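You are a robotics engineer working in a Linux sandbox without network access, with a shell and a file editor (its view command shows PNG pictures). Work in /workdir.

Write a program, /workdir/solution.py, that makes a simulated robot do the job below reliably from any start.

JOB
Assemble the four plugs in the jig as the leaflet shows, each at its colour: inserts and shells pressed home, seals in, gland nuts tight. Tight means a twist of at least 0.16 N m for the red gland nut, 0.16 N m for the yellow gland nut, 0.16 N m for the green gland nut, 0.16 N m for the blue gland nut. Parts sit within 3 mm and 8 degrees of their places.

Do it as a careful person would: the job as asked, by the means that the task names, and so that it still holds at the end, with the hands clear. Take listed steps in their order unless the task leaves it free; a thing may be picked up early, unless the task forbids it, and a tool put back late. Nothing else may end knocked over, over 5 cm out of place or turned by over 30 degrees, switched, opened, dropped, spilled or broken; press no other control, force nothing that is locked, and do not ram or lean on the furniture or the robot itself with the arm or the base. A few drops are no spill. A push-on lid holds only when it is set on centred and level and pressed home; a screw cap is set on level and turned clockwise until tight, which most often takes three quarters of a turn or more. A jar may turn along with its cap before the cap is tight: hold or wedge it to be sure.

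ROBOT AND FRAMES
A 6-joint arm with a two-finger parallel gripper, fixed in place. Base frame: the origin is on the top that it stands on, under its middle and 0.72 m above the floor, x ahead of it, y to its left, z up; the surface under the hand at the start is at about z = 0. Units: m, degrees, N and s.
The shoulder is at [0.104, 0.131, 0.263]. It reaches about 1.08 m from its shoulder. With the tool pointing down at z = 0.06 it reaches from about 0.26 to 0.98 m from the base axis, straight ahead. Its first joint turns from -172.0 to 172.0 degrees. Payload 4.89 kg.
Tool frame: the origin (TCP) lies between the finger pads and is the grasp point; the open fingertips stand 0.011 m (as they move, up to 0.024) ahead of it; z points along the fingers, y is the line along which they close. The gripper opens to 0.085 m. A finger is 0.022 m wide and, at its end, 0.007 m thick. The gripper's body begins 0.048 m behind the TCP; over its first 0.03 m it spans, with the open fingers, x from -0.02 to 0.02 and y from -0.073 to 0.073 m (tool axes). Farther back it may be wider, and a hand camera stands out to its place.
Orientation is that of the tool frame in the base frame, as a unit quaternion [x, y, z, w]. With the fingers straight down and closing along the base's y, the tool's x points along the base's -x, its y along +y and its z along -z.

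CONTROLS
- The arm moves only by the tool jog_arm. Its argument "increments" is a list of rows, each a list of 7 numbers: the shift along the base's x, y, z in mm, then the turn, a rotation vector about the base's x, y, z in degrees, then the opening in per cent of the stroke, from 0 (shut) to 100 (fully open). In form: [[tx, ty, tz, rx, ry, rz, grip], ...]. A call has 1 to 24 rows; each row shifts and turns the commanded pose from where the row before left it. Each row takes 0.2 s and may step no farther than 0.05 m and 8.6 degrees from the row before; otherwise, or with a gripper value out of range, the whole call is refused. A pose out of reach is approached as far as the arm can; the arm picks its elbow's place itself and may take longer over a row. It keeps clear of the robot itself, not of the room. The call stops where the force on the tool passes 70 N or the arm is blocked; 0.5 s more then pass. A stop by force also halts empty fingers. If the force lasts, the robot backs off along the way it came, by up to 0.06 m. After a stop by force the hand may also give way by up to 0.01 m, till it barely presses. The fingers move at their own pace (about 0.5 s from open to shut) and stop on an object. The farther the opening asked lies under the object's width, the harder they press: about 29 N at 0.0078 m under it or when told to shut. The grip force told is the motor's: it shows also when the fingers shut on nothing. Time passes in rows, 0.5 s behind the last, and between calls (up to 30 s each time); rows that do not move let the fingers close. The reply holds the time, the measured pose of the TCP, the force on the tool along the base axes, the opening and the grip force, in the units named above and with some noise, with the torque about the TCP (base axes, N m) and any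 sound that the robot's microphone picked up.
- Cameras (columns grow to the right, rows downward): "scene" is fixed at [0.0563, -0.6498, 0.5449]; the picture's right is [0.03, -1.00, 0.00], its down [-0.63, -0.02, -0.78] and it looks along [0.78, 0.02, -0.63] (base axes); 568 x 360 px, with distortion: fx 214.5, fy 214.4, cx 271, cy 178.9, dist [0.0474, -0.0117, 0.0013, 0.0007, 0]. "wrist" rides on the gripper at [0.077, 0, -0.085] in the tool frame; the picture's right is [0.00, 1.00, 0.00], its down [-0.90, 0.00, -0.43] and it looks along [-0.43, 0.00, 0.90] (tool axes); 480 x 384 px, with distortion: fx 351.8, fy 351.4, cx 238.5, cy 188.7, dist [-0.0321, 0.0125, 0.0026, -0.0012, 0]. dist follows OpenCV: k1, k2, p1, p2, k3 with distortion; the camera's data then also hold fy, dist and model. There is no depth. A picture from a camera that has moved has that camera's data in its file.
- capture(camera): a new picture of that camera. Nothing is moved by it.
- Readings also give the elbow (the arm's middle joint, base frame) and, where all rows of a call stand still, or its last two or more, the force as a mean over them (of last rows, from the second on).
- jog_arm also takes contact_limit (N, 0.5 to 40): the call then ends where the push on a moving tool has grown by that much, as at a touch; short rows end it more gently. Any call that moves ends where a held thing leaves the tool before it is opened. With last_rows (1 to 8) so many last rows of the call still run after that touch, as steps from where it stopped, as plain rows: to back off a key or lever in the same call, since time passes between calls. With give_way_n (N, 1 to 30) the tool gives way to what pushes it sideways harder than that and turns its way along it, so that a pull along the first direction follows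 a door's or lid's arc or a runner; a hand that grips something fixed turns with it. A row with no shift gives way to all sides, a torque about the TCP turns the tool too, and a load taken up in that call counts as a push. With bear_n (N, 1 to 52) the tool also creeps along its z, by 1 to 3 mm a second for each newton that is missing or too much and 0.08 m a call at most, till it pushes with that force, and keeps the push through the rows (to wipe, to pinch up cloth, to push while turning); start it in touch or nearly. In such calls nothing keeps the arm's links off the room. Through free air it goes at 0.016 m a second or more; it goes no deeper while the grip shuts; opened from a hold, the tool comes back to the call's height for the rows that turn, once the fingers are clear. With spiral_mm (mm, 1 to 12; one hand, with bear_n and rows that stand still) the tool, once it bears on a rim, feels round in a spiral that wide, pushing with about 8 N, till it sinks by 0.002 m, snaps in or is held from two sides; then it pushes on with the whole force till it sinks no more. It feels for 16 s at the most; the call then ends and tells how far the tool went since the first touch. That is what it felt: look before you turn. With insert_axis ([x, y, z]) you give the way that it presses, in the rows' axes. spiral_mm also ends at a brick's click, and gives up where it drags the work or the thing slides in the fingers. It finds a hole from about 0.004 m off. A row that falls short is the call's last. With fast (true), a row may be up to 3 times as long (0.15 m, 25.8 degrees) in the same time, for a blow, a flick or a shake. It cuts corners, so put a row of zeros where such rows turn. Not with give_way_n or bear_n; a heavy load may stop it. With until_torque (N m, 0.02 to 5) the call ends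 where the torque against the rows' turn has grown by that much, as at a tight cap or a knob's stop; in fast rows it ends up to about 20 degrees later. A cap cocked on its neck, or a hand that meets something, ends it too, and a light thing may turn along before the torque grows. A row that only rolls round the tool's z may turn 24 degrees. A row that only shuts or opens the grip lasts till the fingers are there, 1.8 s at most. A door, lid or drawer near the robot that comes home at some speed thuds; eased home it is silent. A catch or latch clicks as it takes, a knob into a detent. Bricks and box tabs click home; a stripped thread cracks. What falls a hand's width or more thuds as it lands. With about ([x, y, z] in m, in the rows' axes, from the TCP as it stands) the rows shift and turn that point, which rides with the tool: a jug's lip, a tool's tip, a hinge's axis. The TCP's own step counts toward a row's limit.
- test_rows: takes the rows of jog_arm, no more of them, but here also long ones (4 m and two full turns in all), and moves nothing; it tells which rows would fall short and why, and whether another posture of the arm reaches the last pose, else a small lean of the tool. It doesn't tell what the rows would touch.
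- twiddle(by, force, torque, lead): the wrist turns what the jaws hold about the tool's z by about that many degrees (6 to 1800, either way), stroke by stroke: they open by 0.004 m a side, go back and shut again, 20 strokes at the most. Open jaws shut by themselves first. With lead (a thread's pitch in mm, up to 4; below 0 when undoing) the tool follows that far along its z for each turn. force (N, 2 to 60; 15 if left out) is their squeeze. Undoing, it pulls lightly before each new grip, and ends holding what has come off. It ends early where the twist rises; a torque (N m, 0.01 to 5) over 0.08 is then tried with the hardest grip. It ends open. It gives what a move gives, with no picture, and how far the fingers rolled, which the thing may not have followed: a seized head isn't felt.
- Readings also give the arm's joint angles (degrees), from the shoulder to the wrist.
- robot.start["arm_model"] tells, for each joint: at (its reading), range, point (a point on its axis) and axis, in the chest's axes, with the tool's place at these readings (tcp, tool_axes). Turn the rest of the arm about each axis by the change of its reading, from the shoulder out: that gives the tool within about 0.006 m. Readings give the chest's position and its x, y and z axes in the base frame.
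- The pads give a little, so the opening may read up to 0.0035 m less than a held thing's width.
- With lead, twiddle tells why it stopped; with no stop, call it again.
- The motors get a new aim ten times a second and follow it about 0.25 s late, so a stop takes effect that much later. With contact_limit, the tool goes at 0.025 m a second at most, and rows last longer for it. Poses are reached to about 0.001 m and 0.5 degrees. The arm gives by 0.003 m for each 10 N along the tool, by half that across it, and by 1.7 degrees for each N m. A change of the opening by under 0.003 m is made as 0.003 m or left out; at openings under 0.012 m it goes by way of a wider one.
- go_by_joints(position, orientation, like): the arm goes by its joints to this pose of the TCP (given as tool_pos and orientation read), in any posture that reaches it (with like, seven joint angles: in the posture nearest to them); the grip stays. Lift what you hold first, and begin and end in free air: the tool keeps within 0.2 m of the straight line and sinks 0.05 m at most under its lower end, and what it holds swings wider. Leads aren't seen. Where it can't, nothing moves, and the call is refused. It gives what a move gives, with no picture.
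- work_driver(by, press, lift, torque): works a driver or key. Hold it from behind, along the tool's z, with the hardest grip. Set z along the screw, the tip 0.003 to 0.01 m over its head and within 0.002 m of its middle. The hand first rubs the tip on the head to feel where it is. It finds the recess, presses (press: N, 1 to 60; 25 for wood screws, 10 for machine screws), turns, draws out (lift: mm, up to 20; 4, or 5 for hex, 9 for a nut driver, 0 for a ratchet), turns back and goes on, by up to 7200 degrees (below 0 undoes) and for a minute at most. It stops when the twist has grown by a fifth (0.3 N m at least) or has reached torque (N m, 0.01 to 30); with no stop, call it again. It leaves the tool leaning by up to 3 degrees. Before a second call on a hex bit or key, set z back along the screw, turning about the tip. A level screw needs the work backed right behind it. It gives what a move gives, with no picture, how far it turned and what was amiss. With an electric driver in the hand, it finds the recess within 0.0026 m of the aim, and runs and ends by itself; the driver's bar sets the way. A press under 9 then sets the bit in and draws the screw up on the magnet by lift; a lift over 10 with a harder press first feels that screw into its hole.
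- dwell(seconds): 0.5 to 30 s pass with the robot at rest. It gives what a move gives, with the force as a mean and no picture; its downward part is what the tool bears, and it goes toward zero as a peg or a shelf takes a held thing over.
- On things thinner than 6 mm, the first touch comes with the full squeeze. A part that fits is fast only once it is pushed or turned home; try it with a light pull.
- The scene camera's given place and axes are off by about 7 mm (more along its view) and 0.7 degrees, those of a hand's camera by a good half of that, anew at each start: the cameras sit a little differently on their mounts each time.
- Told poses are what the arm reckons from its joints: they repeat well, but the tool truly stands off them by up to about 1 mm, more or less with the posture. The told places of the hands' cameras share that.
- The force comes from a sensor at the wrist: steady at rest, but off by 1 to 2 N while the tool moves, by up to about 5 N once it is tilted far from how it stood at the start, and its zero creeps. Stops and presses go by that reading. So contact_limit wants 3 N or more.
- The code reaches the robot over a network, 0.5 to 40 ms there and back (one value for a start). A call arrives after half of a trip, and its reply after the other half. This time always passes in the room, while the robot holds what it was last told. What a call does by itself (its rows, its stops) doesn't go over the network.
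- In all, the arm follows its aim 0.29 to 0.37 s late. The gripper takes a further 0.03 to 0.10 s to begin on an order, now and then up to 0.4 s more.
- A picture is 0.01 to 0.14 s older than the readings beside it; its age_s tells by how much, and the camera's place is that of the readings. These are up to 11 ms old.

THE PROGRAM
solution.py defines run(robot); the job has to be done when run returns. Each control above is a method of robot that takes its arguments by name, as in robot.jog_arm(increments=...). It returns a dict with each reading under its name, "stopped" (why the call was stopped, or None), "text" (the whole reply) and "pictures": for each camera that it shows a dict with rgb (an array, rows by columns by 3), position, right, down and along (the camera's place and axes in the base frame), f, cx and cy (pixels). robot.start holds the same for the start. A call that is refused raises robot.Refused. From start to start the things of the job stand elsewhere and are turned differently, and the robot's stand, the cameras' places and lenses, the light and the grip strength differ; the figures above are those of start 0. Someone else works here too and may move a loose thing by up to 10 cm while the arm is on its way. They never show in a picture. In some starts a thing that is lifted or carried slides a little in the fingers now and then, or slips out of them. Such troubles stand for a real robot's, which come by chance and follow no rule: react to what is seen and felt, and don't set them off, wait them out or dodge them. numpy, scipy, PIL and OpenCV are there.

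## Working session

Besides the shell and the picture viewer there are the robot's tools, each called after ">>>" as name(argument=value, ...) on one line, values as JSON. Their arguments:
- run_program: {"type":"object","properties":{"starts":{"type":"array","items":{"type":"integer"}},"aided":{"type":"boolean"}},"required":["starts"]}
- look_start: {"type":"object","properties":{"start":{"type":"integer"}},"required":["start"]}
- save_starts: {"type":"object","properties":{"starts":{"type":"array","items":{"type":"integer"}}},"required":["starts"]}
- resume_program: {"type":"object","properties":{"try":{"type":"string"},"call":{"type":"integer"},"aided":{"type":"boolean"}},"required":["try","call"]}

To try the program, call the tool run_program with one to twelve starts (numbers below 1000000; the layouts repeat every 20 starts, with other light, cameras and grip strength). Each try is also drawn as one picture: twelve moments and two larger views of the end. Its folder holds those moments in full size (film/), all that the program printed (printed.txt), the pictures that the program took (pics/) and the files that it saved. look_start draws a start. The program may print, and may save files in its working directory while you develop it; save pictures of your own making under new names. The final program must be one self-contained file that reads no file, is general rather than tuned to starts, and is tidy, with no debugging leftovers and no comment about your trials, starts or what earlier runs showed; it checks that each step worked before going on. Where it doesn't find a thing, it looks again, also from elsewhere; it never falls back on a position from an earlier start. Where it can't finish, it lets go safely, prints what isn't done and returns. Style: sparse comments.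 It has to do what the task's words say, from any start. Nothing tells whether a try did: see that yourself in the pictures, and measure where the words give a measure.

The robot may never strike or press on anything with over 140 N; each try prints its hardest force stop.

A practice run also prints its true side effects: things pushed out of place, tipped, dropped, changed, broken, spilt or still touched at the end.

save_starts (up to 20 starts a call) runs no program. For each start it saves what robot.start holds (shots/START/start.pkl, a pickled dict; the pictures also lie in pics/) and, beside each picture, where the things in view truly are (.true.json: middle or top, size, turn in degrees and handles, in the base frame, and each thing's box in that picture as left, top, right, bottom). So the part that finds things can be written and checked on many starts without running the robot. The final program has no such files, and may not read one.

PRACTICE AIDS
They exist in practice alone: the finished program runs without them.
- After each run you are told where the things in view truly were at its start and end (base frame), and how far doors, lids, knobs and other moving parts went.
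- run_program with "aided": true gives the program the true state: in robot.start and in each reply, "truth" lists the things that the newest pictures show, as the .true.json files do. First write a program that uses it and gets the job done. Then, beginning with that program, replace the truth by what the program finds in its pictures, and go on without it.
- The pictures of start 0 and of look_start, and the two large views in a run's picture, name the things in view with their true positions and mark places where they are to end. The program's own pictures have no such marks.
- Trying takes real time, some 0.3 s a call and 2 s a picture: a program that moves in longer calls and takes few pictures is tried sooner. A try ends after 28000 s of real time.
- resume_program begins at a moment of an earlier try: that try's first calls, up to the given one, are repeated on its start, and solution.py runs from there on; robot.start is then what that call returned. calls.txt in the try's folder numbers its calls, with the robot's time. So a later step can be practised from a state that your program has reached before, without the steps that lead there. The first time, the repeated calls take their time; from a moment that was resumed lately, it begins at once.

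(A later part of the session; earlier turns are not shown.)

```bash
cd /workdir && cat src/10_head.py src/15_hand.py src/40_parts.py src/50_bench.py
```

```text
"""Assembles four plugs in their jig: inserts, shells, seals, gland nuts. Lengths are in mm."""
import contextlib
import copy
import itertools
import re

import cv2
import numpy as np
from scipy import ndimage
from scipy.optimize import least_squares
from scipy.spatial.transform import Rotation

COLOURS = ("red", "yellow", "green", "blue")
UP = np.array([0.0, 0.0, 1.0])
TOOL_DOWN = np.diag([-1.0, 1.0, -1.0])

JIG_HALF = (148.0, 35.5)
JIG_HEIGHT = 26.0
STATIONS = (-111.0, -37.0, 37.0, 111.0)
PATCH_Y, PATCH_HALF = -29.4, (17.0, 5.5)
PIN_X = 9.5
BLOCK_HALF, BLOCK_HEIGHT = 62.0, 24.0
LEAFLET_HALF, LEAFLET_HEIGHT, LEAFLET_SLOPE = 210.0, 275.0, 2.0


class Trouble(Exception):
    """A step did not work out."""


def turn(axis, degrees):
    """Rotation matrices about an axis; broadcasts over the angles."""
    axis = np.asarray(axis, float)
    vec = np.radians(np.asarray(degrees, float))[..., None] * axis / np.linalg.norm(axis, axis=-1, keepdims=True)
    return Rotation.from_rotvec(vec.reshape(-1, 3)).as_matrix().reshape(vec.shape[:-1] + (3, 3))


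def rot_z(degrees):
    return turn(UP, degrees)


def rot_y(degrees):
    return turn([0, 1, 0], degrees)


def from_rotvec(degrees):
    return Rotation.from_rotvec(degrees, degrees=True).as_matrix()


def to_rotvec(R):
    return Rotation.from_matrix(R).as_rotvec(degrees=True)


def unit(v):
    return v / np.maximum(np.linalg.norm(v, axis=-1, keepdims=True), 1e-9)


def wrap(degrees, period=360.0):
    return (degrees + period / 2) % period - period / 2


def bearing(v):
    return np.degrees(np.arctan2(v[..., 1], v[..., 0]))


def slant(v):
    """Angle between a direction and the vertical."""
    return np.degrees(np.arccos(np.clip(v[..., 2], -1, 1)))


def ramp(x, zero, one):
    return np.clip((x - zero) / (one - zero), 0, 1)


def first(item):
    return item[0]


def grid(*axes):
    return np.stack(np.meshgrid(*axes, indexing="ij"), -1).reshape(-1, len(axes)).astype(float)


class Pose:
    def __init__(self, R, p):
        self.R, self.p = np.asarray(R, float), np.asarray(p, float)

    def __matmul__(self, other):
        return Pose(self.R @ other.R, self.R @ other.p + self.p)

    def inverse(self):
        return Pose(self.R.T, -self.R.T @ self.p)

    def to_world(self, points):
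        return np.asarray(points, float) @ self.R.T + self.p

    def to_local(self, points):
        return (np.asarray(points, float) - self.p) @ self.R

    def shifted(self, by):
        return Pose(self.R, self.p + by)

    @property
    def axis(self):
        return self.R[:, 2]


# ---------------------------------------------------------------- the robot's build

SHOULDER = np.array([60.0, 0.0, 263.0])
UPPER_ARM, FOREARM, SIDE_STEP, WRIST_LINK, HAND_LENGTH = 425.0, 392.0, 133.0, 100.0, 242.0
PLATE_CENTRE, PLATE_HALF = np.array([0.0, -30.0, 87.0]), np.array([153.0, 187.0, 19.0])
FOOT_RADIUS, TURRET_RADIUS, TURRET_HEIGHT = 112.0, 135.0, 281.0
# The first joint's limit at the camera mast, by the slope of the upper arm.
MAST_SLOPES, MAST_HEADINGS = (30, 50, 64, 72, 78, 88, 98, 108, 120), (-127, -115, -107.5, -107.5, -113, -113, -105.5, -105.5, -112)
MAX_ROLL = 170.0
FULL_GAP = 85.0


def from_base(points):
    """Distance from the arm's base: a round foot, a plate that overhangs the bench, and the turret on that."""
    z = points[..., 2]
    plate = np.linalg.norm(np.maximum(np.abs(points - PLATE_CENTRE) - PLATE_HALF, 0), axis=-1)
    foot = np.linalg.norm(points[..., :2], axis=-1) - FOOT_RADIUS
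    turret = np.linalg.norm((points - SHOULDER)[..., :2], axis=-1) - TURRET_RADIUS
    return np.minimum(plate, np.where(z < PLATE_CENTRE[2], foot, np.where(z < TURRET_HEIGHT, turret, np.inf)))


def fingertip(gap):
    """How far the fingertips stand ahead of the TCP."""
    return np.sqrt(57.15 ** 2 - ((gap - 11) / 2) ** 2) - 32.85


def finger_sections(gap):
    """Cross-sections of one finger from its tip back: (z, half width, inner y, outer y)."""
    tip, inner = fingertip(gap), gap / 2
    return np.array([(tip, 11, inner, inner + 7.5), (tip - 12, 11, inner, inner + 7.5),
                     (tip - 15, 11, inner, inner + 11.5), (tip - 34, 13.5, inner, inner + 16),
                     (tip - 42, 15, inner, inner + 29), (-48, 20, 0.7 * inner, max(inner + 32, 58)),
                     (-72, 20, 0.7 * inner, max(inner + 32, 64))])


def finger_outline(gap):
    z, half, inner, outer = finger_sections(gap).T
    return np.array([[np.c_[sx * half, sy * y, z] for sx, y in ((-1, inner), (1, inner), (1, outer), (-1, outer))]
                     for sy in (-1, 1)]).transpose(0, 2, 1, 3)


def hand_points(gap):
    """Points on the fingers, the gripper's body and its camera, in the tool frame."""
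    sections = finger_sections(gap)
    points = []
    for back in (0, 6, 12, 16, 25, 34, 42, 52, 64, 78, 90):
        z = sections[0, 0] - back
        half, inner, outer = (np.interp(-z, -sections[:, 0], sections[:, i]) for i in (1, 2, 3))
        across = np.linspace(inner, outer, 2 + int((outer - inner) / 14))
        points.append(grid(np.linspace(-half, half, 5 if back == 0 else 3), np.r_[across, -across], [z]))
    ring = rot_z(np.arange(0, 360, 30))[:, :, 0] * 42
    points += [ring - z * UP for z in (74, 100, 130, 160, 190)]
    points += [grid([-20, 0, 20], [-14, 0, 14], [-48]), grid([-62, -48], [-25, 0, 25], [-66, -118]),
               grid([62, 84, 106], [-46, -23, 0, 23, 46], [-66, -104])]
    return np.concatenate(points)


class Posture:
    """The arm's joints for one or many tool poses."""

    def __init__(self, R, p):
        z = R[..., 2]
        self.wrist = p - HAND_LENGTH * z
        flat = self.wrist - SHOULDER
        radius = np.hypot(flat[..., 0], flat[..., 1])
        self.heading = bearing(flat) - np.degrees(np.arcsin(np.minimum(SIDE_STEP / radius, 1)))
        frame = rot_z(self.heading)
        ahead, self.left = frame[..., 0], frame[..., 1]
        self.out = unit(np.cross(z, self.left))
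        self.roll = np.degrees(np.arctan2((R[..., 1] * self.out).sum(-1), -(R[..., 0] * self.out).sum(-1)))
        self.knuckle = self.wrist - WRIST_LINK * self.out - SIDE_STEP * self.left
        span = self.knuckle - SHOULDER
        length = np.linalg.norm(span, axis=-1)
        bend = np.arccos(np.clip((UPPER_ARM ** 2 + length ** 2 - FOREARM ** 2) / (2 * UPPER_ARM * length), -1, 1))
        rise = np.arctan2(span[..., 2], (span * ahead).sum(-1)) + bend
        self.elbow = SHOULDER + UPPER_ARM * (np.cos(rise)[..., None] * ahead + np.sin(rise)[..., None] * UP)
        fold = (unit(self.knuckle - self.elbow) * -self.out).sum(-1)
        from_mast = self.heading - np.interp(np.degrees(rise), MAST_SLOPES, MAST_HEADINGS)
        self.strain = ramp(length, 770, 810) + ramp(length, 220, 155) + ramp(radius, 260, 190) + 0.5 * ramp(from_mast, 4, 0)
        self.in_reach = ((length < 810) & (length > 155) & (radius > 190) & (from_mast > 0) & (self.heading < 100)
                         & (np.abs(self.roll) <= MAX_ROLL) & (np.abs((z * self.left).sum(-1)) < 0.83) & (fold < 0.3))

    def links(self):
        """Centres of balls of radius 60 that cover the elbow, the forearm and the wrist."""
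        housing = [self.elbow + y * self.left for y in (165, 85)]
        forearm = [self.elbow + t * (self.knuckle - self.elbow) for t in (0, 0.25, 0.5, 0.7, 0.85, 1)]
        return np.stack(housing + forearm + [self.knuckle + y * self.left for y in (65, SIDE_STEP)] + [self.wrist], -2)


def rolled(z, p, roll):
    """The orientations with this finger direction and this angle of the last joint."""
    out = Posture(np.stack([z, z, z], -1), p).out
    x = (turn(z, roll) @ -out[..., None])[..., 0]
    return np.stack([x, np.cross(z, x), z], -1)


def straight(a, b, step=45.0, step_degrees=8.0):
    spin = to_rotvec(b.R @ a.R.T)
    count = int(max(1, np.ceil(np.linalg.norm(b.p - a.p) / step), np.ceil(np.linalg.norm(spin) / step_degrees)))
    return [Pose(from_rotvec(spin * t) @ a.R, a.p + t * (b.p - a.p)) for t in np.arange(1, count + 1) / count]


def swing(a, b):
    """Poses on an arc round the arm's base, along which the last joint stays in its range; none where it would have to jump."""
    ends = []
    for pose in (a, b):
        flat = pose.p - SHOULDER
        ends.append(np.r_[bearing(flat), np.hypot(*flat[:2]), pose.p[2], pose.axis @ rot_z(bearing(flat)), Posture(pose.R, pose.p).roll])
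    for count in range(1, 120):
        v = ends[0] + np.linspace(0, 1, count + 1)[:, None] * (ends[1] - ends[0])
        frames = rot_z(v[:, 0])
        p = frames[:, :, 0] * v[:, 1:2] + v[:, 2:3] * UP + SHOULDER * [1, 1, 0]
        R = rolled(unit((frames @ v[:, 3:6, None])[..., 0]), p, v[:, 6])
        spins = np.linalg.norm(to_rotvec(R[1:] @ R[:-1].transpose(0, 2, 1)), axis=1)
        if np.linalg.norm(np.diff(p, axis=0), axis=1).max() < 48 and spins.max() < 8.4 and count > abs(v[-1, 6] - v[0, 6]) / 30:
            return [Pose(*pose) for pose in zip(R[1:], p[1:])]
    return []


# ---------------------------------------------------------------- the parts' shapes

RADIALS = rot_z(np.arange(0, 360, 15))[:, :, 0]


def spread(a, b, step=1.2):
    count = max(1, int(round(np.linalg.norm(b - a) / step)))
    return a + (np.arange(count)[:, None] + 0.5) / count * (b - a)


class Lathe:
    """A round solid; its section runs counter-clockwise through (radius, z)."""

    def __init__(self, section, x=0.0):
        self.section, self.offset = np.array(section, float), np.array([x, 0.0, 0.0])
        steps = np.roll(self.section, -1, 0) - self.section
        self.normals = unit(steps[:, ::-1] * [1, -1])
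        self.map = np.zeros((480, 240), np.uint8)
        cv2.fillPoly(self.map, [((self.section + [0, 30]) * 8).round().astype(np.int32)], 1)
        rings = [RADIALS * r + z * UP + self.offset for r, z in self.section]
        self.pieces = [np.r_[a, b] for a, b, step in zip(rings, rings[1:], steps) if step[1] > 0]

    def inside(self, points):
        q = points - self.offset
        rows, columns = ((q[..., 2] + 30) * 8).round().astype(int), (np.hypot(q[..., 0], q[..., 1]) * 8).round().astype(int)
        return self.map[rows.clip(0, 479), columns.clip(0, 239)] > 0

    def edges(self, eye):
        eye = eye - self.offset
        for i, ((r, z), normal) in enumerate(zip(self.section, self.normals)):
            if r > 0:
                count = int(2 * np.pi * r / 1.2)
                frames = rot_z(np.arange(count) * 360 / count)
                ring = frames[:, :, 0] * r + z * UP
                facing = [((frames[:, :, 0] * n[0] + n[1] * UP) * (eye - ring)).sum(1) for n in (self.normals[i - 1], normal)]
                shows = (facing[0] * facing[1] < 0) | (self.normals[i - 1] @ normal < 0.5)
                yield ring[shows] + self.offset, frames[shows, :, 1]
            if normal[0] > 0.05:
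                cosine = (r - normal[1] * (eye[2] - z) / normal[0]) / max(np.hypot(*eye[:2]), 1e-6)
                for side in (-1, 1) if abs(cosine) < 1 else ():
                    radial = rot_z(bearing(eye) + side * np.degrees(np.arccos(cosine)))[:, 0]
                    a, b = (radial * radius + height * UP for radius, height in self.section[[i, (i + 1) % len(self.section)]])
                    yield spread(a, b) + self.offset, np.tile(unit(b - a), (len(spread(a, b)), 1))


class Box:
    def __init__(self, centre, half):
        self.centre, self.half = np.array(centre, float), np.array(half, float)
        self.pieces = [self.centre + grid([-1, 1], [-1, 1], [-1, 1]) * self.half]

    def inside(self, points):
        return (np.abs(points - self.centre) < self.half).all(-1)

    def edges(self, eye):
        for a, b in itertools.combinations(self.pieces[0], 2):
            if np.count_nonzero(a - b) == 1:
                yield spread(a, b), np.tile(unit(b - a), (len(spread(a, b)), 1))


class Shape:
    """A part about the middle of its bounding box, z up as it sits in the plug."""

    def __init__(self, name, body, extras=()):
        self.name, self.body, self.solids = name, body, [body, *extras]
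        self.pieces = [piece for solid in self.solids for piece in solid.pieces]
        self.hull = np.unique(np.concatenate(self.pieces).round(2), axis=0)
        self.radius = np.linalg.norm(self.hull, axis=1).max()
        self.width = 2 * self.hull[:, 0].max()
        self.half_height = round(self.hull[:, 2].max())
        self.middle = np.average([piece.mean(0) for piece in body.pieces], 0, [np.ptp(piece, axis=0).prod() for piece in body.pieces])

    def edges(self, eye, solids=None):
        """Points of the outline and creases that show from the eye, with their directions."""
        points, directions = (np.concatenate(items) for items in zip(*(edge for solid in solids or self.solids for edge in solid.edges(eye))))
        sight = points[:, None] + unit(eye - points)[:, None] * np.r_[0.6, 1.2, np.arange(2, 46, 1.5)][:, None]
        outward = unit(points * [1, 1, 0]) * 0.15
        hidden = np.any([solid.inside(sight + outward[:, None]) for solid in self.solids], 0).any(1)
        return points[~hidden], directions[~hidden]


INSERT = Shape("insert", Lathe([(0, -2.6), (18.4, -2.6), (18.5, 1.3), (15.5, 1.3), (15.5, 11.9), (0, 11.9)]), [
    *(Lathe([(0, -22), (1, -22), (1.9, -20), (1.9, -2.6), (0, -2.6)], x) for x in (-PIN_X, PIN_X)),
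    *(Box((x, 0, 16), (2.9, 3.95, 4.05)) for x in (-PIN_X, PIN_X)),
    *(Lathe([(0, 20), (2.15, 20), (2.15, 21.8), (0, 21.8)], x) for x in (-PIN_X, PIN_X)),
    Box((0, 0, 16.3), (0.75, 3.75, 4.4))])
SHELL = Shape("shell", Lathe([(16, -21.7), (18.45, -21.7), (18.7, -18), (18.7, 4.7), (17.7, 7.9), (12, 12), (10.1, 14.2),
                              (9.7, 21.7), (6.9, 21.7), (6.9, 8), (16, 2)]))
NUT = Shape("gland nut", Lathe([(10, -10.6), (13.5, -10.6), (13.9, -7), (13.9, 7), (13, 11), (4.7, 11), (4.7, 8.3), (10, 8.3)]))
SEAL = Shape("seal", Lathe([(3.6, -8.6), (6.25, -8.6), (6.55, -6.5), (6.55, 6.5), (6.25, 8.6), (3.6, 8.6)]))
BLOCK = Shape("block", Box((0, 0, 0), (BLOCK_HALF, BLOCK_HALF, BLOCK_HEIGHT / 2)))


class Part:
    """A part; its pose is None while it is in the hand or not found."""

    def __init__(self, shape, colour):
        self.shape, self.colour = shape, colour
        self.pose, self.station, self.tries = None, None, 0
        self.rests, self.failed_grasps = [], []

    def __str__(self):
        return self.shape.name if self.shape is SEAL else f"{self.colour} {self.shape.name}"

    @property
    def centre(self):
        return self.pose.p

    def solids(self):
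        return [self.pose.to_world(piece) for piece in self.shape.pieces]

    def hull(self):
        return self.pose.to_world(self.shape.hull)


# ---------------------------------------------------------------- what stands on the bench

class Bench:
    """A height map laid along the jig; y runs from the jig towards the leaflet and the wall."""
    HALF, COARSE, FINE = np.array([760.0, 560.0]), 5.0, 1.25
    LEVELS = np.r_[np.arange(0, 91, 3), 100, 115, 130, 160, 190, 220, 250, 280]
    UNKNOWN, FRONT, WALL = 110.0, -325.0, 415.0
    # The shelf on the wall: its front edge, and the free height under it and its brackets by y.
    SHELF_EDGE, UNDER_SHELF = 193.0, ((245, 395), (605, 425))

    def __init__(self, jig):
        self.jig = jig
        self.frame = Pose(jig.R, jig.p * [1, 1, 0])
        self.local = level_grid((0, 0), self.HALF, self.COARSE, 0)
        self.cells = self.frame.to_world(self.local)
        self.carved = np.full(self.cells.shape[:2], self.UNKNOWN)
        self.parts, self.block = [], None
        self.leaflet, self.leaflet_half = self.frame @ Pose(np.eye(3), [0, 145, 0]), LEAFLET_HALF + 160
        self.fields = {}

    def changed(self):
        self.fields = {}

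    def carved_by(self, views, heights, white_from):
        """Whatever lies on a ray that ends on bare bench is free air. Glare counts as bench up to the y where white things may stand."""
        heights = heights.copy()
        for view, (glare, limit) in itertools.product(views, ((0, np.inf), (1, white_from))):
            bare = cv2.erode(((view.shade("bench") + glare * view.shade("glare")) * view.clear > 0.5).astype(np.float32), np.ones((3, 3)))
            for z in (0, 12, 25, 40, 60, 80):
                todo = (heights > z) & (self.local[..., 1] < limit)
                heights[todo] = np.where(view.at(bare, self.cells[todo] + z * UP) > 0.5, z, heights[todo])
        return heights

    def carve(self, views):
        self.carved = self.carved_by(views, self.carved, 270)
        self.changed()

    def match(self, solid, ignored, yaws, outside):
        """Where a footprint fits best: solid within, free round it. Outside tells how far points lie beyond it."""
        around = level_grid((0, 0), (250, 120), self.COARSE, 0)
        guesses = []
        for yaw in yaws:
            beyond = outside(*(around @ rot_z(yaw)).transpose(2, 0, 1)[:2])
            inner, ring = (cv2.filter2D(np.where(ignored, 0.6, image), -1, where / where.sum())
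                           for image, where in ((solid, beyond < 0), (~solid, (beyond > 0) & (beyond < 15))))
            score = inner ** 3 * ring * (np.abs(self.local[..., :2]) < (480, 280)).all(-1)
            guesses.append((score.max(), Pose(self.frame.R @ rot_z(yaw), self.cells[np.unravel_index(score.argmax(), score.shape)])))
        return max(guesses, key=first)

    def find_furnishings(self, views):
        """Places the leaflet by its foot, and the slotted block."""
        heights = self.carved_by(views, np.full(self.carved.shape, self.UNKNOWN), 150)
        x, y = np.moveaxis(self.local[..., :2], -1, 0)
        score, foot = self.match(heights > 0, (y < 100) | (y > 320) | (np.abs(x) > 400), np.arange(-12, 12.1, 0.5),
                                 lambda x, y: np.where(y > 25, 99, np.maximum(np.abs(x) - LEAFLET_HALF, -y)))
        if score > 0.6:
            self.leaflet, self.leaflet_half = foot, LEAFLET_HALF
        ignored = self.covered(self.boxes()[:1], 0) | (from_base(self.cells) < 70)
        score, pose = self.match(heights > BLOCK_HEIGHT + 1, ignored, np.arange(0, 90, 3.0), lambda x, y: np.maximum(np.abs(x), np.abs(y)) - BLOCK_HALF)
        views = best_views(views, pose.p, 70, 6)
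        if score > 0.45 and views:
            self.block = fit_edges(BLOCK, pose.shifted(BLOCK_HEIGHT / 2 * UP), views, [6, 6, 0.2, 0, 0, 5], reach=4)
        self.changed()

    def behind_leaflet(self, points, margin):
        x, y = np.moveaxis(self.leaflet.to_local(points)[..., :2], -1, 0)
        return np.where(np.abs(x) < self.leaflet_half + margin, np.maximum(y + margin, 0), 0)

    def boxes(self):
        return [(self.jig, JIG_HALF, JIG_HEIGHT)] + ([(self.block, (BLOCK_HALF, BLOCK_HALF), BLOCK_HEIGHT)] if self.block else [])

    def covered(self, boxes, margin):
        return np.any([(np.abs(pose.to_local(self.cells)[..., :2]) < np.add(half, margin)).all(-1) for pose, half, _ in boxes], 0)

    def in_the_open(self, points):
        """Which points lie on the bench, the jig or the block, rather than on the leaflet or the robot."""
        low = ndimage.uniform_filter(((self.carved < 25) | self.covered(self.boxes(), 0)).astype(np.float32), 13)
        is_low = ndimage.map_coordinates(low, (self.to_index(points) * self.FINE / self.COARSE).T, order=0) > 0.3
        return is_low & (self.behind_leaflet(points, 0) < 3) & (from_base(points) > 20)

    def is_wedged(self, part):
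        """Whether an insert's pins clamp the wall between one of the block's slots and its edge."""
        if part.shape is not INSERT or not self.block or slant(part.pose.axis) > 12 or part.centre[2] > BLOCK_HEIGHT + 9:
            return False
        beyond = np.abs(self.block.to_local(part.pose.to_world([[-PIN_X, 0, 0], [PIN_X, 0, 0]]))[:, :2]).max(1) - BLOCK_HALF
        return beyond.min() < -11 and beyond.max() > -4

    def placed_parts(self):
        return [part for part in self.parts if part.pose is not None]

    def round_about(self, part):
        return np.linalg.norm((self.cells - part.centre)[..., :2], axis=-1) < part.shape.radius + 20

    def strange_things(self, leaflet_margin):
        """Heights of everything but the jig, the block and the parts."""
        heights, y = self.carved.copy(), self.local[..., 1]
        heights[ndimage.binary_opening(heights == self.UNKNOWN, np.ones((20, 20))) & (y > 150)] = LEAFLET_HEIGHT
        heights[self.covered(self.boxes(), 20) | (self.behind_leaflet(self.cells, 25) > 0) | (y < self.FRONT)] = 0
        for part in self.placed_parts():
            heights[self.round_about(part)] = 0
        heights = np.maximum(heights, np.minimum(LEAFLET_SLOPE * self.behind_leaflet(self.cells, leaflet_margin), LEAFLET_HEIGHT))
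        heights[y > self.WALL] = 999
        return heights

    def to_index(self, points):
        return (self.frame.to_local(points)[..., :2] + self.HALF) / self.FINE

    def heights(self, without):
        size = (2 * self.HALF / self.FINE).astype(int) + 1
        # For a part that has proved hard to get at, the hand may go closer to the leaflet.
        heights = self.strange_things(np.interp(without.tries if without else 0, (1, 3), (10, 2)))
        heights = cv2.resize(heights.astype(np.float32), tuple(size[::-1]), interpolation=cv2.INTER_NEAREST)
        patches = [(pose.to_world(grid([-half[0], half[0]], [-half[1], half[1]], [0])), top) for pose, half, top in self.boxes()]
        for part in self.placed_parts():
            if part is not without:
                patches += [(points, points[:, 2].max()) for points in part.solids()]
        for points, top in patches:
            corners = self.to_index(points)[:, ::-1]
            low = np.clip(corners.min(0).astype(int), 0, size[::-1] - 1)
            window = heights[low[1]:max(int(corners[:, 1].max()) + 2, 0), low[0]:max(int(corners[:, 0].max()) + 2, 0)]
            if window.size:
                stamp = np.zeros(window.shape, np.float32)
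                cv2.fillConvexPoly(stamp, cv2.convexHull(((corners - low) * 16).round().astype(np.int32)), float(top), shift=4)
                np.maximum(window, stamp, out=window)
        return heights

    def from_things(self, points, without):
        """Level distance from each point to the nearest thing that reaches up to it."""
        if without not in self.fields:
            heights = self.heights(without)
            self.fields = {**dict(list(self.fields.items())[-1:]), without: np.array([
                (4 * self.FINE * cv2.distanceTransform((heights <= level).astype(np.uint8), cv2.DIST_L2, 5).clip(0, 50)).astype(np.uint8)
                for level in self.LEVELS])}
        field = self.fields[without]
        i, j = np.moveaxis(np.clip(self.to_index(points).round().astype(int), 0, np.array(field.shape[1:]) - 1), -1, 0)
        level = np.searchsorted(self.LEVELS, points[..., 2] - 1.5, "right") - 1
        return np.where(level < 0, -1.0, field[level, i, j] / 4 - self.FINE / 2)

    def clearance(self, points, without=None):
        return np.minimum(self.from_things(points, without), from_base(points) - 1)

    def work_spot(self, without):
        """A free and handy place in front of the jig."""
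        spots = self.frame.to_world(grid(np.arange(-200, 201, 20), np.arange(-240, -90, 20), [0]))
        around = np.concatenate([RADIALS * radius + height * UP for radius, height in ((0, 2), (50, 2), (100, 20), (160, 50))])
        free = np.minimum(self.clearance(spots[:, None] + around, without), 30).mean(1)
        free += np.minimum(self.clearance(spots + 2 * UP, without), 50)
        free -= 30 * ramp(Posture(TOOL_DOWN, spots).heading, -88, -103) + np.abs(np.linalg.norm((spots - SHOULDER)[:, :2], axis=1) - 520) / 60
        for earlier in without.rests[:-1]:
            free -= 12 * ramp(np.linalg.norm((spots - earlier.p)[:, :2], axis=1), 120, 0)
        return spots[np.argmax(free)]

    def room(self, R, p, points, without=None):
        """For tool poses, the least clearance of these tool points and of the arm; negative out of reach."""
        posture = Posture(R, p)
        hand = self.clearance(points @ np.swapaxes(R, -1, -2) + p[..., None, :], without).min(-1)
        links = posture.links()
        arm_clear = (self.from_things(links[..., 5:, :] - 58 * UP, without) > 55).all(-1)
        y, z = self.frame.to_local(links)[..., 1] + 60, links[..., 2] + 60
        from_shelf = np.maximum(self.SHELF_EDGE - y, np.interp(y, *self.UNDER_SHELF) - z).min(-1)
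        return np.where(posture.in_reach & arm_clear, np.minimum(hand, from_shelf), -9.0)
```

```bash
cd /workdir && cat src/60_arm.py src/70_stock.py src/75_grasp.py
```

```text
# ---------------------------------------------------------------- moving and looking

class Arm:
    """Keeps track of the commanded pose, which the rows of jog_arm build on."""

    def __init__(self, robot):
        self.robot = robot
        self.reply = robot.start
        self.aim, self.aim_known = self.pose, False
        self.asked_gap = self.gap
        self.snaps = self.popped = 0
        self.told_mount = self.mount = self.pose.inverse() @ told_camera(robot.start["pictures"]["wrist"])
        self.bench_tint = None

    @property
    def pose(self):
        return Pose(Rotation.from_quat(self.reply["orientation"]).as_matrix(), 1000 * np.array(self.reply["tool_pos"]))

    @property
    def gap(self):
        return 1000 * self.reply["opening"]

    @property
    def load(self):
        """The force on the tool, and the torque about the vertical."""
        return np.r_[self.reply["force"], self.reply["wrist_torque"][2]]

    @property
    def roll(self):
        return Posture(self.aim.R, self.aim.p).roll

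    def note(self, reply):
        """Keeps a reply, and count of the push fits heard to snap in and of those that have popped out."""
        self.reply = reply
        for sound in re.findall("snap|pop", "".join(re.findall("heard:.*", reply["text"]))):
            self.snaps += sound == "snap"
            self.popped = max(self.popped + (1 if sound == "pop" else -1), 0)

    def rows(self, poses):
        grip = float(np.clip(100 * self.asked_gap / FULL_GAP, 0, 100))
        return [[*(b.p - a.p).tolist(), *to_rotvec(b.R @ a.R.T).tolist(), grip] for a, b in zip([self.aim] + poses, poses)]

    def follow(self, poses, **options):
        """Runs through the poses; tells whether the call ran to its end."""
        for begin in range(0, len(poses), 24):
            chunk = poses[begin:begin + 24]
            self.note(self.robot.jog_arm(increments=self.rows(chunk), **options))
            start, self.aim = self.aim, chunk[-1]
            if self.reply["stopped"] and "contact_limit" in options:
                way = unit(self.aim.p - start.p)
                self.aim, self.aim_known = Pose(self.aim.R, start.p + way * (way @ (self.pose.p - start.p))), False
                return False
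            if self.reply["stopped"] or "fall short" in self.reply["text"]:
                self.aim, self.aim_known = self.pose, False
                return False
        return True

    def line(self, goal, step=45.0, **options):
        return self.follow(straight(self.aim, goal, step), **options)

    def lift(self, by, step=45.0, **options):
        return self.line(self.aim.shifted(by * UP), step, **options)

    def steer(self, point, goal):
        """Moves by what a point of the tool measurably lacks to its goal; the joints' play is not chased."""
        lack = goal - self.pose.to_world(point)
        lack[:2] = unit(lack[:2]) * max(np.linalg.norm(lack[:2]) - 0.4, 0)
        if np.linalg.norm(lack) > 0.15:
            self.line(self.aim.shifted(lack), 10, contact_limit=5)

    def set_gap(self, gap):
        self.asked_gap = gap
        self.follow([self.aim] * 2)

    def anchor(self):
        """Makes the commanded pose exactly known again; the hand has to be in free air."""
        if self.aim_known and np.linalg.norm(self.aim.p - self.pose.p) < 1.3 and np.linalg.norm(to_rotvec(self.aim.R @ self.pose.R.T)) < 0.8:
            return
        try:
            self.note(self.robot.go_by_joints(position=(self.aim.p / 1000).tolist(), like=list(self.reply["joint angles"]),
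                                              orientation=Rotation.from_matrix(self.aim.R).as_quat().tolist()))
            self.aim_known = True
        except self.robot.Refused:
            self.aim = self.pose

    def can_follow(self, poses):
        spread = [poses[i] for i in np.unique(np.linspace(len(poses) - 1, 0, min(len(poses), 24)).round().astype(int))]
        try:
            return "would fall short" not in self.robot.test_rows(increments=self.rows(spread))
        except self.robot.Refused:
            return True

    def picture(self, mask_fingers=True):
        picture = self.robot.capture(camera="wrist")["pictures"]["wrist"]
        tool = Pose(told_camera(picture).R @ self.told_mount.R.T, self.pose.p)
        view = View(picture, tool @ self.mount, self.bench_tint)
        view.tool = tool
        fingers = finger_outline(self.gap) if mask_fingers else []
        return view.without([tool.to_world(np.concatenate(piece)) for finger in fingers for piece in zip(finger, finger[1:])])


def stack(poses):
    return np.array([pose.R for pose in poses]), np.array([pose.p for pose in poses])


class Pilot:
    """Finds free ways over the bench and places to look from."""

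    def __init__(self, arm, bench):
        self.arm, self.bench = arm, bench
        self.held, self.in_hand = None, None

    def outline(self, gap):
        points = hand_points(gap)
        return np.r_[points, self.in_hand.to_world(self.held.shape.hull[::4])] if self.held else points

    def ways(self, a, b):
        """Ways between two poses: direct, over the top, and round by the front of the bench, if need be wide of the leaflet."""
        frame = self.bench.frame
        routes = [[]]
        for front, wide in ((np.inf, 0), (90, 0), (90, 40), (-60, 0), (-60, 40)):
            for height in (85, 100, 115, 130, 145, 170, 210, 250, 295):
                sides = []
                for end in (a, b):
                    x, y, z = frame.to_local(end.p)
                    x += wide * np.sign(x) * (y > 130)
                    sides.append([Pose(end.R, frame.to_world(p)) for p in ((x, y, max(z, min(height, 145))), (x, min(y, front), max(z, height)))])
                if front == np.inf and height < 200:
                    routes += [sides[0][1:], sides[1][1:]]
                routes.append(sides[0] + sides[1][::-1])
        for route in routes:
            stops = [a] + route + [b]
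            legs = [swing(s, t) for s, t in zip(stops, stops[1:]) if np.abs(s.p - t.p).max() + np.abs(s.R - t.R).max() > 1e-6]
            if all(legs):
                yield sum(legs, [])

    def way_to(self, goal, gap):
        points = self.outline(gap)
        start = self.arm.aim
        ends = self.bench.room(*stack([start, goal]), points)
        tight, refusals = [], 0
        for way in self.ways(start, goal):
            if not way:
                return [goal]
            R, p = stack([pose for s, t in zip([start] + way, way) for pose in straight(s, t, 16, 4)])
            travelled = [np.linalg.norm((p - end.p)[:, :2], axis=1) + 2 * np.linalg.norm(to_rotvec(R @ end.R.T), axis=1) for end in (start, goal)]
            room = self.bench.room(R, p - np.minimum(np.min(travelled, 0) / 5, 12)[:, None] * UP, points)
            allowed = np.min([end - 1.5 + 0.1 * t for end, t in zip(ends, travelled)], 0)
            if (room >= np.minimum(allowed, 15)).all():
                if self.arm.can_follow(way):
                    return way
                refusals += 1
                if refusals == 3:
                    return None
            elif (room >= np.minimum(allowed, 5)).all():
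                tight.append(way)
        return next((way for way in tight[:3] if self.arm.can_follow(way)), None)

    def go(self, goal, gap=None):
        """Travels to the goal; tells whether there was a way."""
        arm = self.arm
        way = self.way_to(goal, arm.gap if gap is None else max(gap, arm.gap))
        if way is None:
            return False
        if gap is not None:
            arm.asked_gap = gap
        if not arm.follow(way + [goal]):
            raise Trouble("the arm was stopped on its way: " + str(arm.reply["stopped"]))
        arm.anchor()
        return True

    def look(self, target, distance, slant_wanted=22.0, azimuth=None, unlike=()):
        """A picture of a point from the handiest free place, or None."""
        arm = self.arm
        options = grid(np.arange(0, 360, 15), [8, 22, 32, 42, 52, 62], [1, 1.25, 1.6])
        azimuths, slants, farther = options.T
        sight = arm.mount.R @ unit(np.array([0, -0.1, 1]))
        R = rot_z(azimuths) @ rot_y(np.degrees(np.arctan2(-sight[0], sight[2])) - slants) @ TOOL_DOWN
        rays = R @ sight
        p = target - rays * (distance * farther)[:, None] - R @ arm.mount.p
        cost = np.abs(slants - slant_wanted) / 10 + 6 * (farther - 1) + effort(arm.aim, R, p) / 2 + 2 * Posture(R, p).strain
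        if azimuth is not None:
            cost += np.abs(wrap(azimuths - azimuth)) / 8
        for view in unlike:
            cost += 10 * ramp(np.degrees(np.arccos(np.clip(rays @ unit(target - view.camera.p), -1, 1))), 42, 10)
        cost[self.bench.room(R, p - 10 * UP, self.outline(FULL_GAP)) < 15] = np.inf
        cost[~Posture(R, p).in_reach] = np.inf
        for best in np.argsort(cost)[:6]:
            if np.isfinite(cost[best]) and self.go(Pose(R[best], p[best]), FULL_GAP):
                view = arm.picture()
                self.bench.carve([view])
                return view
        return None


def effort(start, R, p):
    """Roughly the seconds that the arm takes from a pose to others."""
    roll = np.abs(Posture(R, p).roll - Posture(start.R, start.p).roll)
    lean = np.degrees(np.arccos(np.clip(R[..., 2] @ start.axis, -1, 1)))
    return np.maximum(np.hypot(roll, lean) / 42, np.linalg.norm(p - start.p, axis=-1) / 240)


# ---------------------------------------------------------------- keeping track of the parts

class Stock:
    """Finds the loose parts, and finds them again when they are no longer where they were."""
    NEAR_SPOTS = ((-170, -90), (-370, -70), (-370, 190), (-170, 210), (170, 190), (370, 170), (370, -70), (170, -130))
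    FAR_SPOTS = ((0, -230), (-280, -220), (-500, 40), (-330, 320), (-270, 60), (0, 110), (270, 40), (330, 320), (520, 100), (330, -220))

    def __init__(self, pilot):
        self.pilot, self.bench = pilot, pilot.bench
        self.parts = [Part(shape, "black" if shape is SEAL else colour) for shape in (INSERT, SHELL, SEAL, NUT) for colour in COLOURS]
        self.bench.parts = self.parts
        self.unfound = set()

    def missing(self):
        return [part for part in self.parts if part.pose is None]

    def put(self, part, pose):
        part.pose = pose
        self.bench.changed()

    def masked(self, views, keep=None):
        hulls = [part.hull() for part in self.bench.placed_parts() if part is not keep]
        return [view.without(hulls, 1) for view in views]

    def survey(self, spots, views):
        for x, y in spots:
            target = self.bench.frame.to_world([x, y, 0]) - SHOULDER * [1, 1, 0]
            target = target * max(1, 300 / np.linalg.norm(target)) + SHOULDER * [1, 1, 0]
            view = self.pilot.look(target, 380, unlike=views[-1:])
            if view:
                views.append(view)

    def take(self, views=()):
        """Looks over the bench for the parts that have no place."""
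        views = list(views)
        self.survey(self.NEAR_SPOTS, views)
        self.bench.find_furnishings(views)
        self.forget_gone(views)
        for spots in ((), self.FAR_SPOTS):
            if self.missing():
                self.survey(spots, views)
                for colour, spot in self.identify(views)[:8]:
                    if any(part.colour == colour for part in self.missing()) and self.is_free(spot):
                        close = []
                        for slant_wanted in (22, 42, 32):
                            close += filter(None, [self.pilot.look(spot, 220, slant_wanted, unlike=close)])
                        self.identify(close, spot)
        self.unfound = set(self.missing())

    def is_free(self, point):
        return all(np.linalg.norm(part.centre - point) > 0.5 * part.shape.radius + 6 for part in self.bench.placed_parts())

    def identify(self, views, near=None):
        """Gives poses to the missing parts that the views show; returns the spots that stay unexplained."""
        centre, half = ((0, 30), (600, 380)) if near is None else (self.bench.frame.to_local(near), (48, 48))
        cells = self.bench.frame.to_world(np.array([level_grid(centre, half, 4, z) for z in (9, 21, 35, 47)]))
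        spots = []
        for colour, points in sightings(views, {part.colour for part in self.missing()}, cells).items():
            spots += [(colour, point) for point in points[self.bench.in_the_open(points)][:30]]
        doubtful = []
        for upright_only in (True, False):
            others, options, doubtful = self.masked(views), [], []
            for colour, spot in spots:
                for shape in {part.shape for part in self.missing() if part.colour == colour} if self.is_free(spot) else ():
                    options.append((*recognise(shape, colour, spot, others, upright_only), shape, colour, spot))
            for quality, pose, shape, colour, spot in sorted(options, key=first, reverse=True):
                wanted = [part for part in self.missing() if (part.shape, part.colour) == (shape, colour)]
                if wanted and quality > (0.72 if upright_only or near is None else LIKELY) and self.is_free(pose.p):
                    self.put(wanted[0], pose)
                elif wanted and not any(other is spot for _, other in doubtful):
                    doubtful.append((colour, spot))
        return doubtful

    def is_gone(self, part, views):
        """Whether the views show something else where the part should be."""
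        spots = part.pose.to_world(np.r_[RADIALS[::3], 0.5 * RADIALS[::3]] * 0.8 * part.shape.width / 2 + part.shape.middle)
        shares = [view.at(view.shade(part.colour), spots).mean() for view in views if view.at(view.clear, spots).min() > 0.99]
        return len(shares) >= 2 and max(shares) < 0.25

    def forget_gone(self, views, keep=None):
        for part in self.bench.placed_parts():
            if part.station is None and part is not keep and self.is_gone(part, self.masked(views, part)):
                self.put(part, None)

    def has_moved(self, part, view):
        return likeness(part.shape, part.colour, part.pose, self.masked([view], part)) < 0.45

    def locate(self, part):
        """Takes close looks at a part till its pose is sure."""
        views, quality, azimuth = [], 0, None
        for slant_wanted in (22, 35, 45, 30):
            views += filter(None, [self.pilot.look(part.centre, 190, slant_wanted, azimuth, views)])
            if len(views) < 2:
                continue
            quality, pose = recognise(part.shape, part.colour, part.centre, self.masked(views, part))
            if part.shape is NUT and quality > LIKELY and all(abs(pose.axis @ unit(view.camera.p - pose.p)) < 0.55 for view in views):
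                # Only a look at its end tells which way round a lying nut is.
                azimuth = bearing(pose.axis) + 180 * (pose.axis[:2] @ pose.p[:2] < 0)
            elif quality > SURE - 0.03 * len(views) + 0.03 or self.is_gone(part, views):
                break
        if quality < LIKELY:
            self.put(part, None)
            raise Trouble(f"the {part} is not where it was")
        self.put(part, pose)
        self.forget_gone(views, part)


# ---------------------------------------------------------------- choosing grasps

# Where the pads take a part: (height on its axis, width there, offset across the pad, depth behind the fingertip, cost).
HOLDS = {
    INSERT: [(7.5, 31, 0, 4.2, 0), (8, 31, 7, 3, 0.6), (8, 31, -7, 3, 0.6), (-0.6, 37, 0, 6, 0.8), (-0.6, 37, 5, 4.5, 1.1), (-0.6, 37, -5, 4.5, 1.1)],
    SHELL: [(-7, 37.4, 0, 6, 0), (-2, 37.4, 0, 6, 0.2)],
    SEAL: [(4.5, 13, 0, 3, 0), (0, 13, 0, 4, 0.1), (1, 13, 6, 3.5, 0.4), (1, 13, -6, 3.5, 0.4), (5, 13, 7.5, 2.5, 1), (5, 13, -7.5, 2.5, 1)],
    NUT: [(0, 27.8, 0, 6, 0), (2, 27.8, 0, 4, 0.2), (-3, 27.8, 0, 3.5, 0.3), (0, 27.8, 6, 5, 0.5), (0, 27.8, -6, 5, 0.5)]}
# The tilts at which a part may be set down, and those at which it then comes to rest.
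RESTING_TILTS = {INSERT: {48: 48, 142: 142}, SHELL: {0: 0, 16: 0, 28: 0, 122: 122}, SEAL: {0: 0, 90: 90},
                 NUT: {0: 0, 15: 0, 28: 0, 90: 90, 100: 90, 110: 90}}
# The least spin about its axis, in the planner's steps, after which a part looks the same.
SYMMETRY = {INSERT: 180, SHELL: 15, SEAL: 15, NUT: 15}
HOME_HEIGHT = {INSERT: 3.0, SHELL: 26.5, SEAL: 49.5, NUT: 50.7}
# How far above its home a part may be let go.
RISES = {INSERT: (1, 5, 9), SHELL: (0,), SEAL: (0, 3), NUT: (6.3,)}
FINGER_PLAY = 6.0
REGRASP_COST = 6.0


class Grasps:
    """Tool poses in a part's frame, closing across its axis. Those of one kind differ only by the part's symmetry."""

    def __init__(self, shape, pose):
        up = pose.R[2]
        self.phase = bearing(up) if slant(up) > 20 else 0.0
        spin, lean, index = grid(np.arange(0, 360, 15), np.r_[-170:181:10, -15, 15], range(len(HOLDS[shape]))).T
        height, width, across, depth, cost = np.array(HOLDS[shape], float)[index.astype(int)].T
        R = rot_z(self.phase + spin) @ rot_y(lean) @ TOOL_DOWN
        contact = np.c_[across, 0 * across, fingertip(width) - depth]
        p = height[:, None] * UP - (R @ contact[..., None])[..., 0]
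        keep = np.ones(len(R), bool)
        if shape is INSERT:
            corners = (grid([-11, 11], [0], [0, -30]) + fingertip(31) * UP) @ R.transpose(0, 2, 1) + p[:, None]
            keep = (width > 31) | (corners[..., 2].min(1) > 2.4)
        self.R, self.p, self.width, self.contact = R[keep], p[keep], width[keep], contact[keep]
        self.plain = ((lean == 0) & (index == 0))[keep]
        self.cost = cost[keep] + 0.3 * ~self.plain
        self.kind = np.unique(np.c_[spin % SYMMETRY[shape], lean, index][keep], axis=0, return_inverse=True)[1].ravel()

    def least_of_kind(self, costs):
        least = np.full(len(costs), np.inf)
        np.minimum.at(least, self.kind, costs)
        return least[self.kind]


class Planner:
    """Plans how a part gets to its station, by way of rests on the bench where one grasp will not do."""

    def __init__(self, bench, part, station):
        self.bench, self.part = bench, part
        shape = part.shape
        self.grasps = grasps = Grasps(shape, part.pose)
        self.places = [station.shifted((HOME_HEIGHT[shape] + rise) * UP) for rise in RISES[shape]]
        self.values = 0.1 * np.subtract(RISES[shape], RISES[shape][0])
        self.homes = len(self.places)
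        self.pick_costs = self.costs([part.pose], grasps.R, grasps.p, grasps.width)[0] + grasps.cost
        usable, finish = grasps.plain | (shape is INSERT), np.full(len(grasps.R), np.inf)
        finish[usable] = (self.costs(self.places, grasps.R[usable], grasps.p[usable], grasps.width[usable]) + self.values[:, None]).min(0)
        self.onward = grasps.least_of_kind(finish)
        if self.totals().min() > REGRASP_COST:
            self.add_rests()

    def costs(self, places, R, p, widths):
        """How awkward each grasp is at each place; infinite where the hand does not fit."""
        place_R, place_p = stack(places)
        tool_R, tool_p = place_R[:, None] @ R, p @ place_R.transpose(0, 2, 1) + place_p[:, None]
        tilt, incline = slant(-tool_R[..., 2]), np.abs(90 - slant(tool_R[..., 1]))
        costs = np.full(tilt.shape, np.inf)
        for width in np.unique(widths):
            chosen = np.argwhere((tilt < 72) & (incline < 26) & (widths == width))
            for i, j in (batch.T for batch in np.array_split(chosen, len(chosen) // 1500 + 1) if len(batch)):
                room = self.bench.room(tool_R[i, j], tool_p[i, j], hand_points(width + FINGER_PLAY), self.part)
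                posture = Posture(tool_R[i, j], tool_p[i, j])
                cost = 2.5 * ramp(room, 7, 1) + (tilt[i, j] / 38) ** 2 + incline[i, j] / 10 + 2 * posture.strain + ramp(np.abs(posture.roll), 155, 170)
                costs[i, j] = np.where(room > 1, cost, np.inf)
        return costs

    def totals(self):
        return self.pick_costs + self.onward

    def add_rests(self):
        if len(self.places) > self.homes:
            return
        shape, grasps, spot = self.part.shape, self.grasps, self.bench.work_spot(self.part)
        rests, extras, settled, index = [], [], [], {}
        for tilt, final in RESTING_TILTS[shape].items():
            for heading, drop in grid(range(0, 360, 20), [0]) if tilt else grid([0], [0, 2, 4]):
                R = rot_z(heading) @ rot_y(tilt) @ rot_z(90 if shape is INSERT else -grasps.phase)
                settled.append(index.setdefault((final, heading) if final else 0, len(rests)))
                rests.append(Pose(R, spot + (drop - (shape.hull @ R.T)[:, 2].min()) * UP))
                extras.append(0.6 * drop + 0.05 * abs(tilt - final) + 3 * sum(R[:, 2] @ earlier.axis > 0.98 for earlier in self.part.rests))
        costs = self.costs(rests, grasps.R, grasps.p, grasps.width)
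        for _ in range(4):
            values = REGRASP_COST + np.array(extras) + (costs + grasps.cost + self.onward).min(1)[settled]
            self.onward = np.minimum(self.onward, grasps.least_of_kind((costs + values[:, None]).min(0)))
        self.places, self.values = self.places + rests, np.r_[self.values, values]

    def picks(self, hand):
        """Grasps in the order of merit, each unlike those before it: (tool pose, width, contact point)."""
        grasps = self.grasps
        R, p = self.part.pose.R @ grasps.R, self.part.pose.to_world(grasps.p)
        fresh = np.ones(len(R), bool)
        for failed in self.part.failed_grasps:
            fresh &= (np.abs(R[:, :, 1] @ failed.R[:, 1]) < 0.98) | (R[:, :, 2] @ failed.axis < 0.9) | (np.linalg.norm(p - failed.p, axis=1) > 12)
        for attempt in range(14):
            if attempt == 6 or not np.isfinite(self.totals()[fresh]).any():
                self.add_rests()
            totals = np.where(fresh, self.totals() + effort(hand, R, p) / 12, np.inf)
            best = totals.argmin()
            if np.isfinite(totals[best]):
                fresh &= (R * R[best]).sum((1, 2)) < 1 + 2 * np.cos(np.radians(24))
                yield Pose(R[best], p[best]), grasps.width[best], grasps.contact[best]

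    def puts(self, hand, in_hand, width):
        """Places for the part as it now sits in the hand, best first: (pose, whether it is the station)."""
        grasp, tried = in_hand.inverse(), set()
        spins = rot_z(np.arange(0, 360, SYMMETRY[self.part.shape]))
        for _ in range(2):
            places = [Pose(place.R @ spin, place.p) for place in self.places for spin in spins]
            is_home = np.arange(len(places)) < self.homes * len(spins)
            costs = self.costs(places, grasp.R[None], grasp.p[None], np.array([width]))[:, 0] + self.values.repeat(len(spins))
            costs += effort(hand, *stack([place @ grasp for place in places])) / 8
            if self.part.shape is not INSERT and slant(-grasp.axis) > 6:
                costs[is_home] = np.inf
            for best in [i for i in np.argsort(costs) if i not in tried and np.isfinite(costs[i])][:6]:
                tried.add(best)
                yield places[best], is_home[best]
            self.add_rests()
```

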